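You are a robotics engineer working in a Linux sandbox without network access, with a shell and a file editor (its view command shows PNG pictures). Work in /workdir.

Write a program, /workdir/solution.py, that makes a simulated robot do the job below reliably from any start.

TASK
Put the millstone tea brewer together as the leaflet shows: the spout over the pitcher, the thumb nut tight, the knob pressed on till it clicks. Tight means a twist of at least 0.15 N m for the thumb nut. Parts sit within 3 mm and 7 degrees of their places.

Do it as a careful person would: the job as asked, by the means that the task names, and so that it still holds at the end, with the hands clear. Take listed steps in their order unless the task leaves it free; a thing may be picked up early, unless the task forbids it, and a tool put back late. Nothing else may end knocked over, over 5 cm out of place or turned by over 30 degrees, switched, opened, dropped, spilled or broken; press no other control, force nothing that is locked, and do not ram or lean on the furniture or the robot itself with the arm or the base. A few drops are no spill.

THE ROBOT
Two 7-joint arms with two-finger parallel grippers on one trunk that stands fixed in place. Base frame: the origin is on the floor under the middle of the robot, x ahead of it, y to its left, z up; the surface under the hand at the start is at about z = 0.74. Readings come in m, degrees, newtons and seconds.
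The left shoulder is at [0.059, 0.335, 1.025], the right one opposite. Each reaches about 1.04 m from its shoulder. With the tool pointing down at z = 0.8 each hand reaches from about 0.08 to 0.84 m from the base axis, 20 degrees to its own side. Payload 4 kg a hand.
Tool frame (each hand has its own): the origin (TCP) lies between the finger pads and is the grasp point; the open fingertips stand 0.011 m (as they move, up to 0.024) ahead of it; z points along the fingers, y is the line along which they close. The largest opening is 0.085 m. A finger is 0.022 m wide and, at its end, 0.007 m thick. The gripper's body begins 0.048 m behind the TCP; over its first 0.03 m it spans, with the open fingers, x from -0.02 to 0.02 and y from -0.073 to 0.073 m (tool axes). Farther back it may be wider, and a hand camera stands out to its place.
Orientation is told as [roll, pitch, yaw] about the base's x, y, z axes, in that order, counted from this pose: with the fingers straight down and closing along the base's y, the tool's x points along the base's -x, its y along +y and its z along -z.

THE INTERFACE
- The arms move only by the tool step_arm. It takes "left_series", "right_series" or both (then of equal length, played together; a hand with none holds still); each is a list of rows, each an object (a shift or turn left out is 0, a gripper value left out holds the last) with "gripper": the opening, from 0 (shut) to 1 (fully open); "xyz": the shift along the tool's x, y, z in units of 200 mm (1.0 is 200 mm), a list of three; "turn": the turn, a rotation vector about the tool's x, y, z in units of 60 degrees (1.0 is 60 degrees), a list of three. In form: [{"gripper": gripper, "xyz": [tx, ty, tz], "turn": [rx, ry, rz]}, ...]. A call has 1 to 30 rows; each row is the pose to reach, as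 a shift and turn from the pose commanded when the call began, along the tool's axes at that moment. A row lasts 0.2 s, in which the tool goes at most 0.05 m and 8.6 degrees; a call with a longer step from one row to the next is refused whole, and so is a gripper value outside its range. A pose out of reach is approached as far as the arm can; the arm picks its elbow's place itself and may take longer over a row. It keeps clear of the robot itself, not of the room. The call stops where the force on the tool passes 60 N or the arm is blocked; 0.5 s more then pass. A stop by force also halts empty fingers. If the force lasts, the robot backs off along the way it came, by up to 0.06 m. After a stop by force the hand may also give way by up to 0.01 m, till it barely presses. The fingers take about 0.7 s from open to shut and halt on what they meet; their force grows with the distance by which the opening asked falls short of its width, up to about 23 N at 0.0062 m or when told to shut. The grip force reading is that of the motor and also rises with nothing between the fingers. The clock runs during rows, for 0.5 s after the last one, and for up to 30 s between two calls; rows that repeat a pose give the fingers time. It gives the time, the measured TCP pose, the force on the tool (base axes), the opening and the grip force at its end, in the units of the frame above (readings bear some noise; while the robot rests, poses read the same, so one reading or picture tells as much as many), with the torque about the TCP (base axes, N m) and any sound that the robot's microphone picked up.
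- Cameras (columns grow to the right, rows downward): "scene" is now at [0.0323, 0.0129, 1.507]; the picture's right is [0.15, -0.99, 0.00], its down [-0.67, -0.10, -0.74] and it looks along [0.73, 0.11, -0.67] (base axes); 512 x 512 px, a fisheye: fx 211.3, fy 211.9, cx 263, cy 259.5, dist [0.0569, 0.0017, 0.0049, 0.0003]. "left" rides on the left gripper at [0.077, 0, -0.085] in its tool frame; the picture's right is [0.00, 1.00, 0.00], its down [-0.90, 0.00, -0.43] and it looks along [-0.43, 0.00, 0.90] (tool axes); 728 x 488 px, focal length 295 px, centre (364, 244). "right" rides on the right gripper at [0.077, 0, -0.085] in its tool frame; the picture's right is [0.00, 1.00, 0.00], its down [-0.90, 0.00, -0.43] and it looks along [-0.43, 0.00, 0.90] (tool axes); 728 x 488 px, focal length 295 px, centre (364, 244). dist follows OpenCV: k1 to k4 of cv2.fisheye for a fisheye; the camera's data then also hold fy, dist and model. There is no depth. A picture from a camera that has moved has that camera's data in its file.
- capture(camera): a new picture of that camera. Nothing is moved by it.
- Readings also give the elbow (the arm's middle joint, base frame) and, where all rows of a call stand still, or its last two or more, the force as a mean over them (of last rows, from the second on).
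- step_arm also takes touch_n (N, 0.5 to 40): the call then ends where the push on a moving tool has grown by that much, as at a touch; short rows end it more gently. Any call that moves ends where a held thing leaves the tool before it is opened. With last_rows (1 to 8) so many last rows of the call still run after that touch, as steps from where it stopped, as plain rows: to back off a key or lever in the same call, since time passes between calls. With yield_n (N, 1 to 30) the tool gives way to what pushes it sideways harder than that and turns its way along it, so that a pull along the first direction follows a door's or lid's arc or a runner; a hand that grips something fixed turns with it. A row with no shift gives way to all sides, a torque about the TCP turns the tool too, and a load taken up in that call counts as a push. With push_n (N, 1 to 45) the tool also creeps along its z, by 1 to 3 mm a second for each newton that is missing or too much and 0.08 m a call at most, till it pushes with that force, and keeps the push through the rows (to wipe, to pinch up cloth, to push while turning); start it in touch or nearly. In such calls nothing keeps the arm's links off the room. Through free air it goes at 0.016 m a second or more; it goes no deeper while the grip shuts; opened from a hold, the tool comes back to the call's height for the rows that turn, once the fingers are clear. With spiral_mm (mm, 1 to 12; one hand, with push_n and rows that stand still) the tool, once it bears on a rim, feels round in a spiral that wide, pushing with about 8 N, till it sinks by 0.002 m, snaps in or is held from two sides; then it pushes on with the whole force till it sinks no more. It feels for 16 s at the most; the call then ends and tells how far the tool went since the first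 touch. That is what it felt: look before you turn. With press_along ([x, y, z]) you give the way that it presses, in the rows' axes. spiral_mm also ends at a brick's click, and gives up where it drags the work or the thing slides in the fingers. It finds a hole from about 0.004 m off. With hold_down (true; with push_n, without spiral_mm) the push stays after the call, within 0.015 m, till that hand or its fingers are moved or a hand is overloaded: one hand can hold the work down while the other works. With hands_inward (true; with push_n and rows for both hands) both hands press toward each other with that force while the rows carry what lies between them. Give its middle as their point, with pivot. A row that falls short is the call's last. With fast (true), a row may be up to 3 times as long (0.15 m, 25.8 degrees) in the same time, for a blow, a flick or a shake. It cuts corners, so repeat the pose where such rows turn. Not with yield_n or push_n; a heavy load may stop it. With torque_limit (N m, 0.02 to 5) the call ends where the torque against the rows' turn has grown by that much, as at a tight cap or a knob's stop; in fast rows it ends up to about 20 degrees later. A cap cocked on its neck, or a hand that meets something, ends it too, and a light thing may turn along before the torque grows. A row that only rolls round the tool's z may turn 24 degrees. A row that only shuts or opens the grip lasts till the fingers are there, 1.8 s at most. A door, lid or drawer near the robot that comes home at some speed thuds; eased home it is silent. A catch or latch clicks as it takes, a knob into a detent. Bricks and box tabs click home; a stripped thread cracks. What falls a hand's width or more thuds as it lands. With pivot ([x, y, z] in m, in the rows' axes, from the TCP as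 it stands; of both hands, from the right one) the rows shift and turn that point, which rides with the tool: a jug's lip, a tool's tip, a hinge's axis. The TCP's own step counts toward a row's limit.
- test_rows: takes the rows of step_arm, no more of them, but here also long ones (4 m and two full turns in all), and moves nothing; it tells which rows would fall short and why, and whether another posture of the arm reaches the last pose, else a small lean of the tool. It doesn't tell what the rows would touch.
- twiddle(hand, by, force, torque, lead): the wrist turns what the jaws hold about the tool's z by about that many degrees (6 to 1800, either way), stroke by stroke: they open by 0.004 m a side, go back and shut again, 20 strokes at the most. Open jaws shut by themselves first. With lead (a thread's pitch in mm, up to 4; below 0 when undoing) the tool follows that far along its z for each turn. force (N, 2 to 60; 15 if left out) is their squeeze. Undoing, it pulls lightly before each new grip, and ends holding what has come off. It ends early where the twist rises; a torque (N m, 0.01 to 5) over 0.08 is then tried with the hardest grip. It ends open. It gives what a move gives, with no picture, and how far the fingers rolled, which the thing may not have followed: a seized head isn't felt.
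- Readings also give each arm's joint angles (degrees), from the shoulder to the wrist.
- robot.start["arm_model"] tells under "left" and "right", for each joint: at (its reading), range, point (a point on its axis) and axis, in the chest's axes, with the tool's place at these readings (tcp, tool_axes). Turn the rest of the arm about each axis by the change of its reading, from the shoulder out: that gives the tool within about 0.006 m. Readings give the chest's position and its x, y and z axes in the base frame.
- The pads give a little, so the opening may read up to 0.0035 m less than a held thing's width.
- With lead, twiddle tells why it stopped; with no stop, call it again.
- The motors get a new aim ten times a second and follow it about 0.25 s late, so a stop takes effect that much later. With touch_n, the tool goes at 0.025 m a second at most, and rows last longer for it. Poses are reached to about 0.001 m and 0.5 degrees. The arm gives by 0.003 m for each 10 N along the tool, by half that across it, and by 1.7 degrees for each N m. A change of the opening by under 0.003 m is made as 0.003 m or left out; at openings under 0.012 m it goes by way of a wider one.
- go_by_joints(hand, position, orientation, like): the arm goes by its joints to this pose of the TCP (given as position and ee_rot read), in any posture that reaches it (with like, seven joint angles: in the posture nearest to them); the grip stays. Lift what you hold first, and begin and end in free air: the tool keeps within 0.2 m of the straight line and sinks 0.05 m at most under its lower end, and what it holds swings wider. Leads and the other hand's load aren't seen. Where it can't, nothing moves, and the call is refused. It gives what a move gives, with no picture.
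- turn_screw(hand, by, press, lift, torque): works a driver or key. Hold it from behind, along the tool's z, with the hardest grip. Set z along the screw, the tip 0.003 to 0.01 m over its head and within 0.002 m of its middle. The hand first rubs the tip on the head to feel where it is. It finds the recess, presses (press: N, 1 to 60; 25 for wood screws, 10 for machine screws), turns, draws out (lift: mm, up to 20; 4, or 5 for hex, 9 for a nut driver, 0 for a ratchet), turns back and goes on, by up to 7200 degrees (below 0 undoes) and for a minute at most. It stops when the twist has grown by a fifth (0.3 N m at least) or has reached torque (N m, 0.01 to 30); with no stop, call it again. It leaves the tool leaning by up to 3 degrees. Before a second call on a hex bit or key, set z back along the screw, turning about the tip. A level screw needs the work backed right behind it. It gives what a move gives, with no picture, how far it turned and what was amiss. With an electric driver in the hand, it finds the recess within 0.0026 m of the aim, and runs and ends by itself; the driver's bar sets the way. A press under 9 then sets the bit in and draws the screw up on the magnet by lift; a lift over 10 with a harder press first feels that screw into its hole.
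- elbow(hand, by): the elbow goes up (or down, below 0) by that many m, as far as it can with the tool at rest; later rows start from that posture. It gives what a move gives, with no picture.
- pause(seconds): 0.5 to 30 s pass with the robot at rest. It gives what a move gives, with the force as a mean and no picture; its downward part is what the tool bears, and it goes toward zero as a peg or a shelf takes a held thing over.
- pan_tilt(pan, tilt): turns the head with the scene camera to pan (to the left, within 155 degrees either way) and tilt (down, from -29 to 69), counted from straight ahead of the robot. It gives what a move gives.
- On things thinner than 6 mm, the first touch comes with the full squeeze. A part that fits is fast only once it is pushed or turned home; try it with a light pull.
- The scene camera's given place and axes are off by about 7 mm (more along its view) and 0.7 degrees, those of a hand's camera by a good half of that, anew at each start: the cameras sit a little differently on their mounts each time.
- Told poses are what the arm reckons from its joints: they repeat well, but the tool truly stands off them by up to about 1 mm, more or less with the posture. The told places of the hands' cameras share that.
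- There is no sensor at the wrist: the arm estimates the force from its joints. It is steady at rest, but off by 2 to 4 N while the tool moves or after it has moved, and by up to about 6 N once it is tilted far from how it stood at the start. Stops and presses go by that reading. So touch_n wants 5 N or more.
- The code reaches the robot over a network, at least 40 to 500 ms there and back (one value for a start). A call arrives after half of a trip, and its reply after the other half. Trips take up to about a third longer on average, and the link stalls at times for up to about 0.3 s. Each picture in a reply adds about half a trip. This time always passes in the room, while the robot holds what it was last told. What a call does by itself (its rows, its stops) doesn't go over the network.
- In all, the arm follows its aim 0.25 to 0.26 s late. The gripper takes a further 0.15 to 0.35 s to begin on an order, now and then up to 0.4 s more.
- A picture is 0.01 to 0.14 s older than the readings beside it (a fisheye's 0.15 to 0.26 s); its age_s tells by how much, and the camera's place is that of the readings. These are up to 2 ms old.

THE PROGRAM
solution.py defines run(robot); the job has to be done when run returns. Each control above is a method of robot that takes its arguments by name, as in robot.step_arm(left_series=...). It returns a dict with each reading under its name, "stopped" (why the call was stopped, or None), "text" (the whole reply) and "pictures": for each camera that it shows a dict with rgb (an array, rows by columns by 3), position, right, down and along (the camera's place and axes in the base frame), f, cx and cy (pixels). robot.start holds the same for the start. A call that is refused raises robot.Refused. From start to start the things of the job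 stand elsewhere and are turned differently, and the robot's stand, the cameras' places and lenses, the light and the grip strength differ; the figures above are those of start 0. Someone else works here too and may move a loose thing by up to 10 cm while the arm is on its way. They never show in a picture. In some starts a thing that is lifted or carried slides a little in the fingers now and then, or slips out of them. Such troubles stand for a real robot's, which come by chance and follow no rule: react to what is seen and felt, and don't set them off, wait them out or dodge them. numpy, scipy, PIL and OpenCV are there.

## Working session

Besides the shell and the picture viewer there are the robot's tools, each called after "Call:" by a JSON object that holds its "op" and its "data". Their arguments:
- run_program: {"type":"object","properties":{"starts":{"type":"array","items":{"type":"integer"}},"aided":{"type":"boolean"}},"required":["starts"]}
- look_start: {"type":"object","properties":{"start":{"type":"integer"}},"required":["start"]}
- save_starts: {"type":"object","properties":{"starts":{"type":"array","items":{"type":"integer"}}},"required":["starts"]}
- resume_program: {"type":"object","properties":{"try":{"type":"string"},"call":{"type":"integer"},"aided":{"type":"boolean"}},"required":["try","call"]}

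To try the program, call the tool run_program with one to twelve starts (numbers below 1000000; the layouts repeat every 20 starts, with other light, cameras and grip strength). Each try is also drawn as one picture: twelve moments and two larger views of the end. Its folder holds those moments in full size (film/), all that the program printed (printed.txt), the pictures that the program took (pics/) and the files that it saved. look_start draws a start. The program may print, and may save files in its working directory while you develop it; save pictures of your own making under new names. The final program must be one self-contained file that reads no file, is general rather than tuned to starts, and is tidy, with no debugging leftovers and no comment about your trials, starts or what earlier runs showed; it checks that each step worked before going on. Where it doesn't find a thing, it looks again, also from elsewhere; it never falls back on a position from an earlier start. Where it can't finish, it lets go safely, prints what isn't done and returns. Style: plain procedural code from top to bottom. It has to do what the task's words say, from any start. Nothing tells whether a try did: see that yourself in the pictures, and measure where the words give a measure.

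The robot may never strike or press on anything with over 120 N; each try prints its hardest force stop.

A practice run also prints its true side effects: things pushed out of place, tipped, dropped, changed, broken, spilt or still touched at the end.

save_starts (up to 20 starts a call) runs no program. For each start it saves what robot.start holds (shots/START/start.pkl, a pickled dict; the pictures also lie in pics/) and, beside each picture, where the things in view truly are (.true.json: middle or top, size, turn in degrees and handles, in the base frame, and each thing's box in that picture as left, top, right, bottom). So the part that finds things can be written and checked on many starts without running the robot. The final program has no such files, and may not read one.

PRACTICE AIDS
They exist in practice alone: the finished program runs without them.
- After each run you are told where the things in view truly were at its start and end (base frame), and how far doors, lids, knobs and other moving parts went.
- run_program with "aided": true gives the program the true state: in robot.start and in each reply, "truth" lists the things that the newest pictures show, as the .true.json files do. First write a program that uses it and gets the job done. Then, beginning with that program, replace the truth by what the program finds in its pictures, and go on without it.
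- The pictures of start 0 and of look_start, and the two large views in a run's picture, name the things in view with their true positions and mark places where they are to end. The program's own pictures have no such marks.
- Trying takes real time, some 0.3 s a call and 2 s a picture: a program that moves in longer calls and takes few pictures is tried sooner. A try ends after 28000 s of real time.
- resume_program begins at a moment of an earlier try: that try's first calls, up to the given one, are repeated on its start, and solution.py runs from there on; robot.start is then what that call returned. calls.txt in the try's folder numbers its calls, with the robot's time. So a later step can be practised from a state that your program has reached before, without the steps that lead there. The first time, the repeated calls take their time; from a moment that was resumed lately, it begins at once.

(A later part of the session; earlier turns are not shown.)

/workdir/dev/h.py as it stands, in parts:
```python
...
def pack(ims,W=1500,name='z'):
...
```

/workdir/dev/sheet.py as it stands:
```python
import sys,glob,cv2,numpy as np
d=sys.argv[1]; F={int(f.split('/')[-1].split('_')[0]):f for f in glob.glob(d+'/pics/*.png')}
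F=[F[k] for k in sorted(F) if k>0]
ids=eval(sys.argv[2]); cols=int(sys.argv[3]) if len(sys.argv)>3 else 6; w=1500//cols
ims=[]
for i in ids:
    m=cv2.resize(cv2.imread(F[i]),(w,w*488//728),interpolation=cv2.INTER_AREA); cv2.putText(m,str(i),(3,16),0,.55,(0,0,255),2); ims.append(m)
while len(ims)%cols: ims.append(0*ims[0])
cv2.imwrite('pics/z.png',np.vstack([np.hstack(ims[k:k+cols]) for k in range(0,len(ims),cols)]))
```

```bash
cd /workdir; python3 - <<'EOF'
s=open('dev/t68.py').read()
D='''D={221:[(514,36,-37),(527,27,-126),(578,-11),(473,68,-36),(454,81,144),(428,100),(463,74)],
222:[(508,213,-86),(509,197,-174),(513,134),(504,265,-86),(502,289,94),(500,321),(504,277)],
224:[(515,205,-90),(514,189,179),(515,125),(514,257,-90),(515,281,90),(515,314),(516,269)],
225:[(467,145,-89),(468,130,-177),(469,65),(466,197,-88),(465,221,91),(465,253),(467,209)],
226:[(459,28,-94),(458,12,174),(453,-51),(463,80,-92),(464,104,85),(466,136),(462,91)],
227:[(404,218,-89),(406,202,-178),(406,138),(404,270,-88),(403,294,92),(402,326),(404,283)],
228:[(387,134,-94),(386,118,176),(382,55),(390,186,-93),(392,209,86),(395,242),(392,197)],
229:[(401,81,-93),(401,65,178),(397,2),(405,133,-93),(406,156,87),(408,189),(405,146)],
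232:[(443,-18,-88),(443,-35,-177),(445,-99),(442,34,-86),(441,57,92),(440,90),(440,46)],
236:[(515,155,-90),(515,139,-179),(514,74),(516,207,-88),(515,231,89),(516,264),(515,218)]}
'''
exec(s[:s.index('D={')]+D+s[s.index('for k,v'):])
import glob
def fs(d): return sorted([f for f in glob.glob(d+'/pics/*.png') if '/000_' not in f],key=lambda f:int(f.split('/')[-1].split('_')[0]))
ims=[]
for d in sorted(glob.glob('runs/046_*')):
    m=cv2.resize(cv2.imread(fs(d)[-2]),(300,201),interpolation=cv2.INTER_AREA); cv2.putText(m,d[-3:],(3,16),0,.55,(0,0,255),2); ims.append(m)
ims+=[cv2.resize(cv2.imread(f),(375,251),interpolation=cv2.INTER_AREA) for f in fs('runs/046_start226')[-6:-2]]
pack(ims,name='zend')
EOF
python3 dev/sheet.py runs/046_start221 'range(32,50)' 6; cmp solution.py runs/046_start221/solution.py && echo "file is the one that ran"
```

```text
221 [0.7 1.2 1.  0.5 1.  0.5] [1. 1. 1.]
222 [0.1 1.  0.7 1.  0.5 0.5] [2. 0. 0.]
224 [1.  0.  1.1 0.5 1.  1. ] [-1.  0.  0.]
225 [1.2 0.6 0.4 0.9 0.1 1.1] [2. 1. 0.]
226 [0.1 0.9 0.7 0.7 0.6 1.7] [-2.  2. -1.]
227 [1.7 0.6 1.  0.6 0.1 1.5] [1. 1. 1.]
228 [0.1 1.  0.8 0.4 0.5 1. ] [-0.  1.  0.]
229 [0.8 0.9 1.4 1.1 1.4 1.3] [1. 0. 0.]
232 [1.2 1.3 0.9 0.8 0.8 0.8] [1. 2. 0.]
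236 [0.  1.4 1.1 0.5 1.4 1. ] [ 1.  2. -1.]
file is the one that ran
```

View /workdir/pics/zend.png

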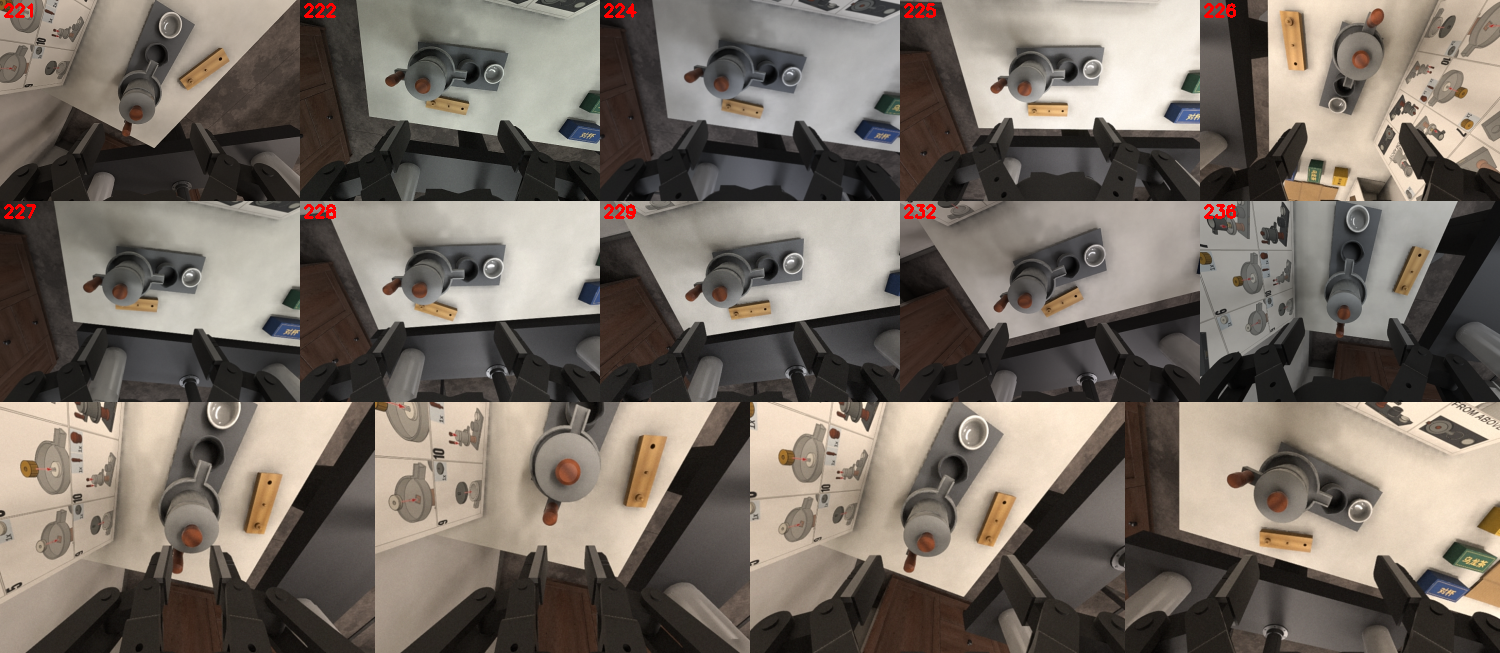

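View /workdir/pics/z.png

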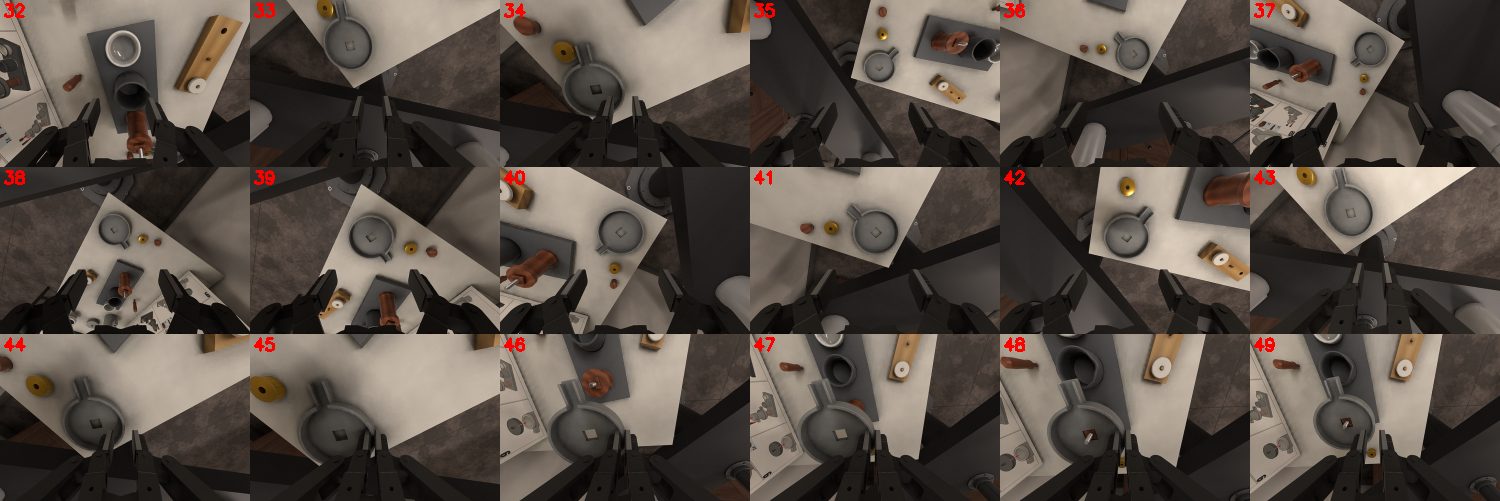

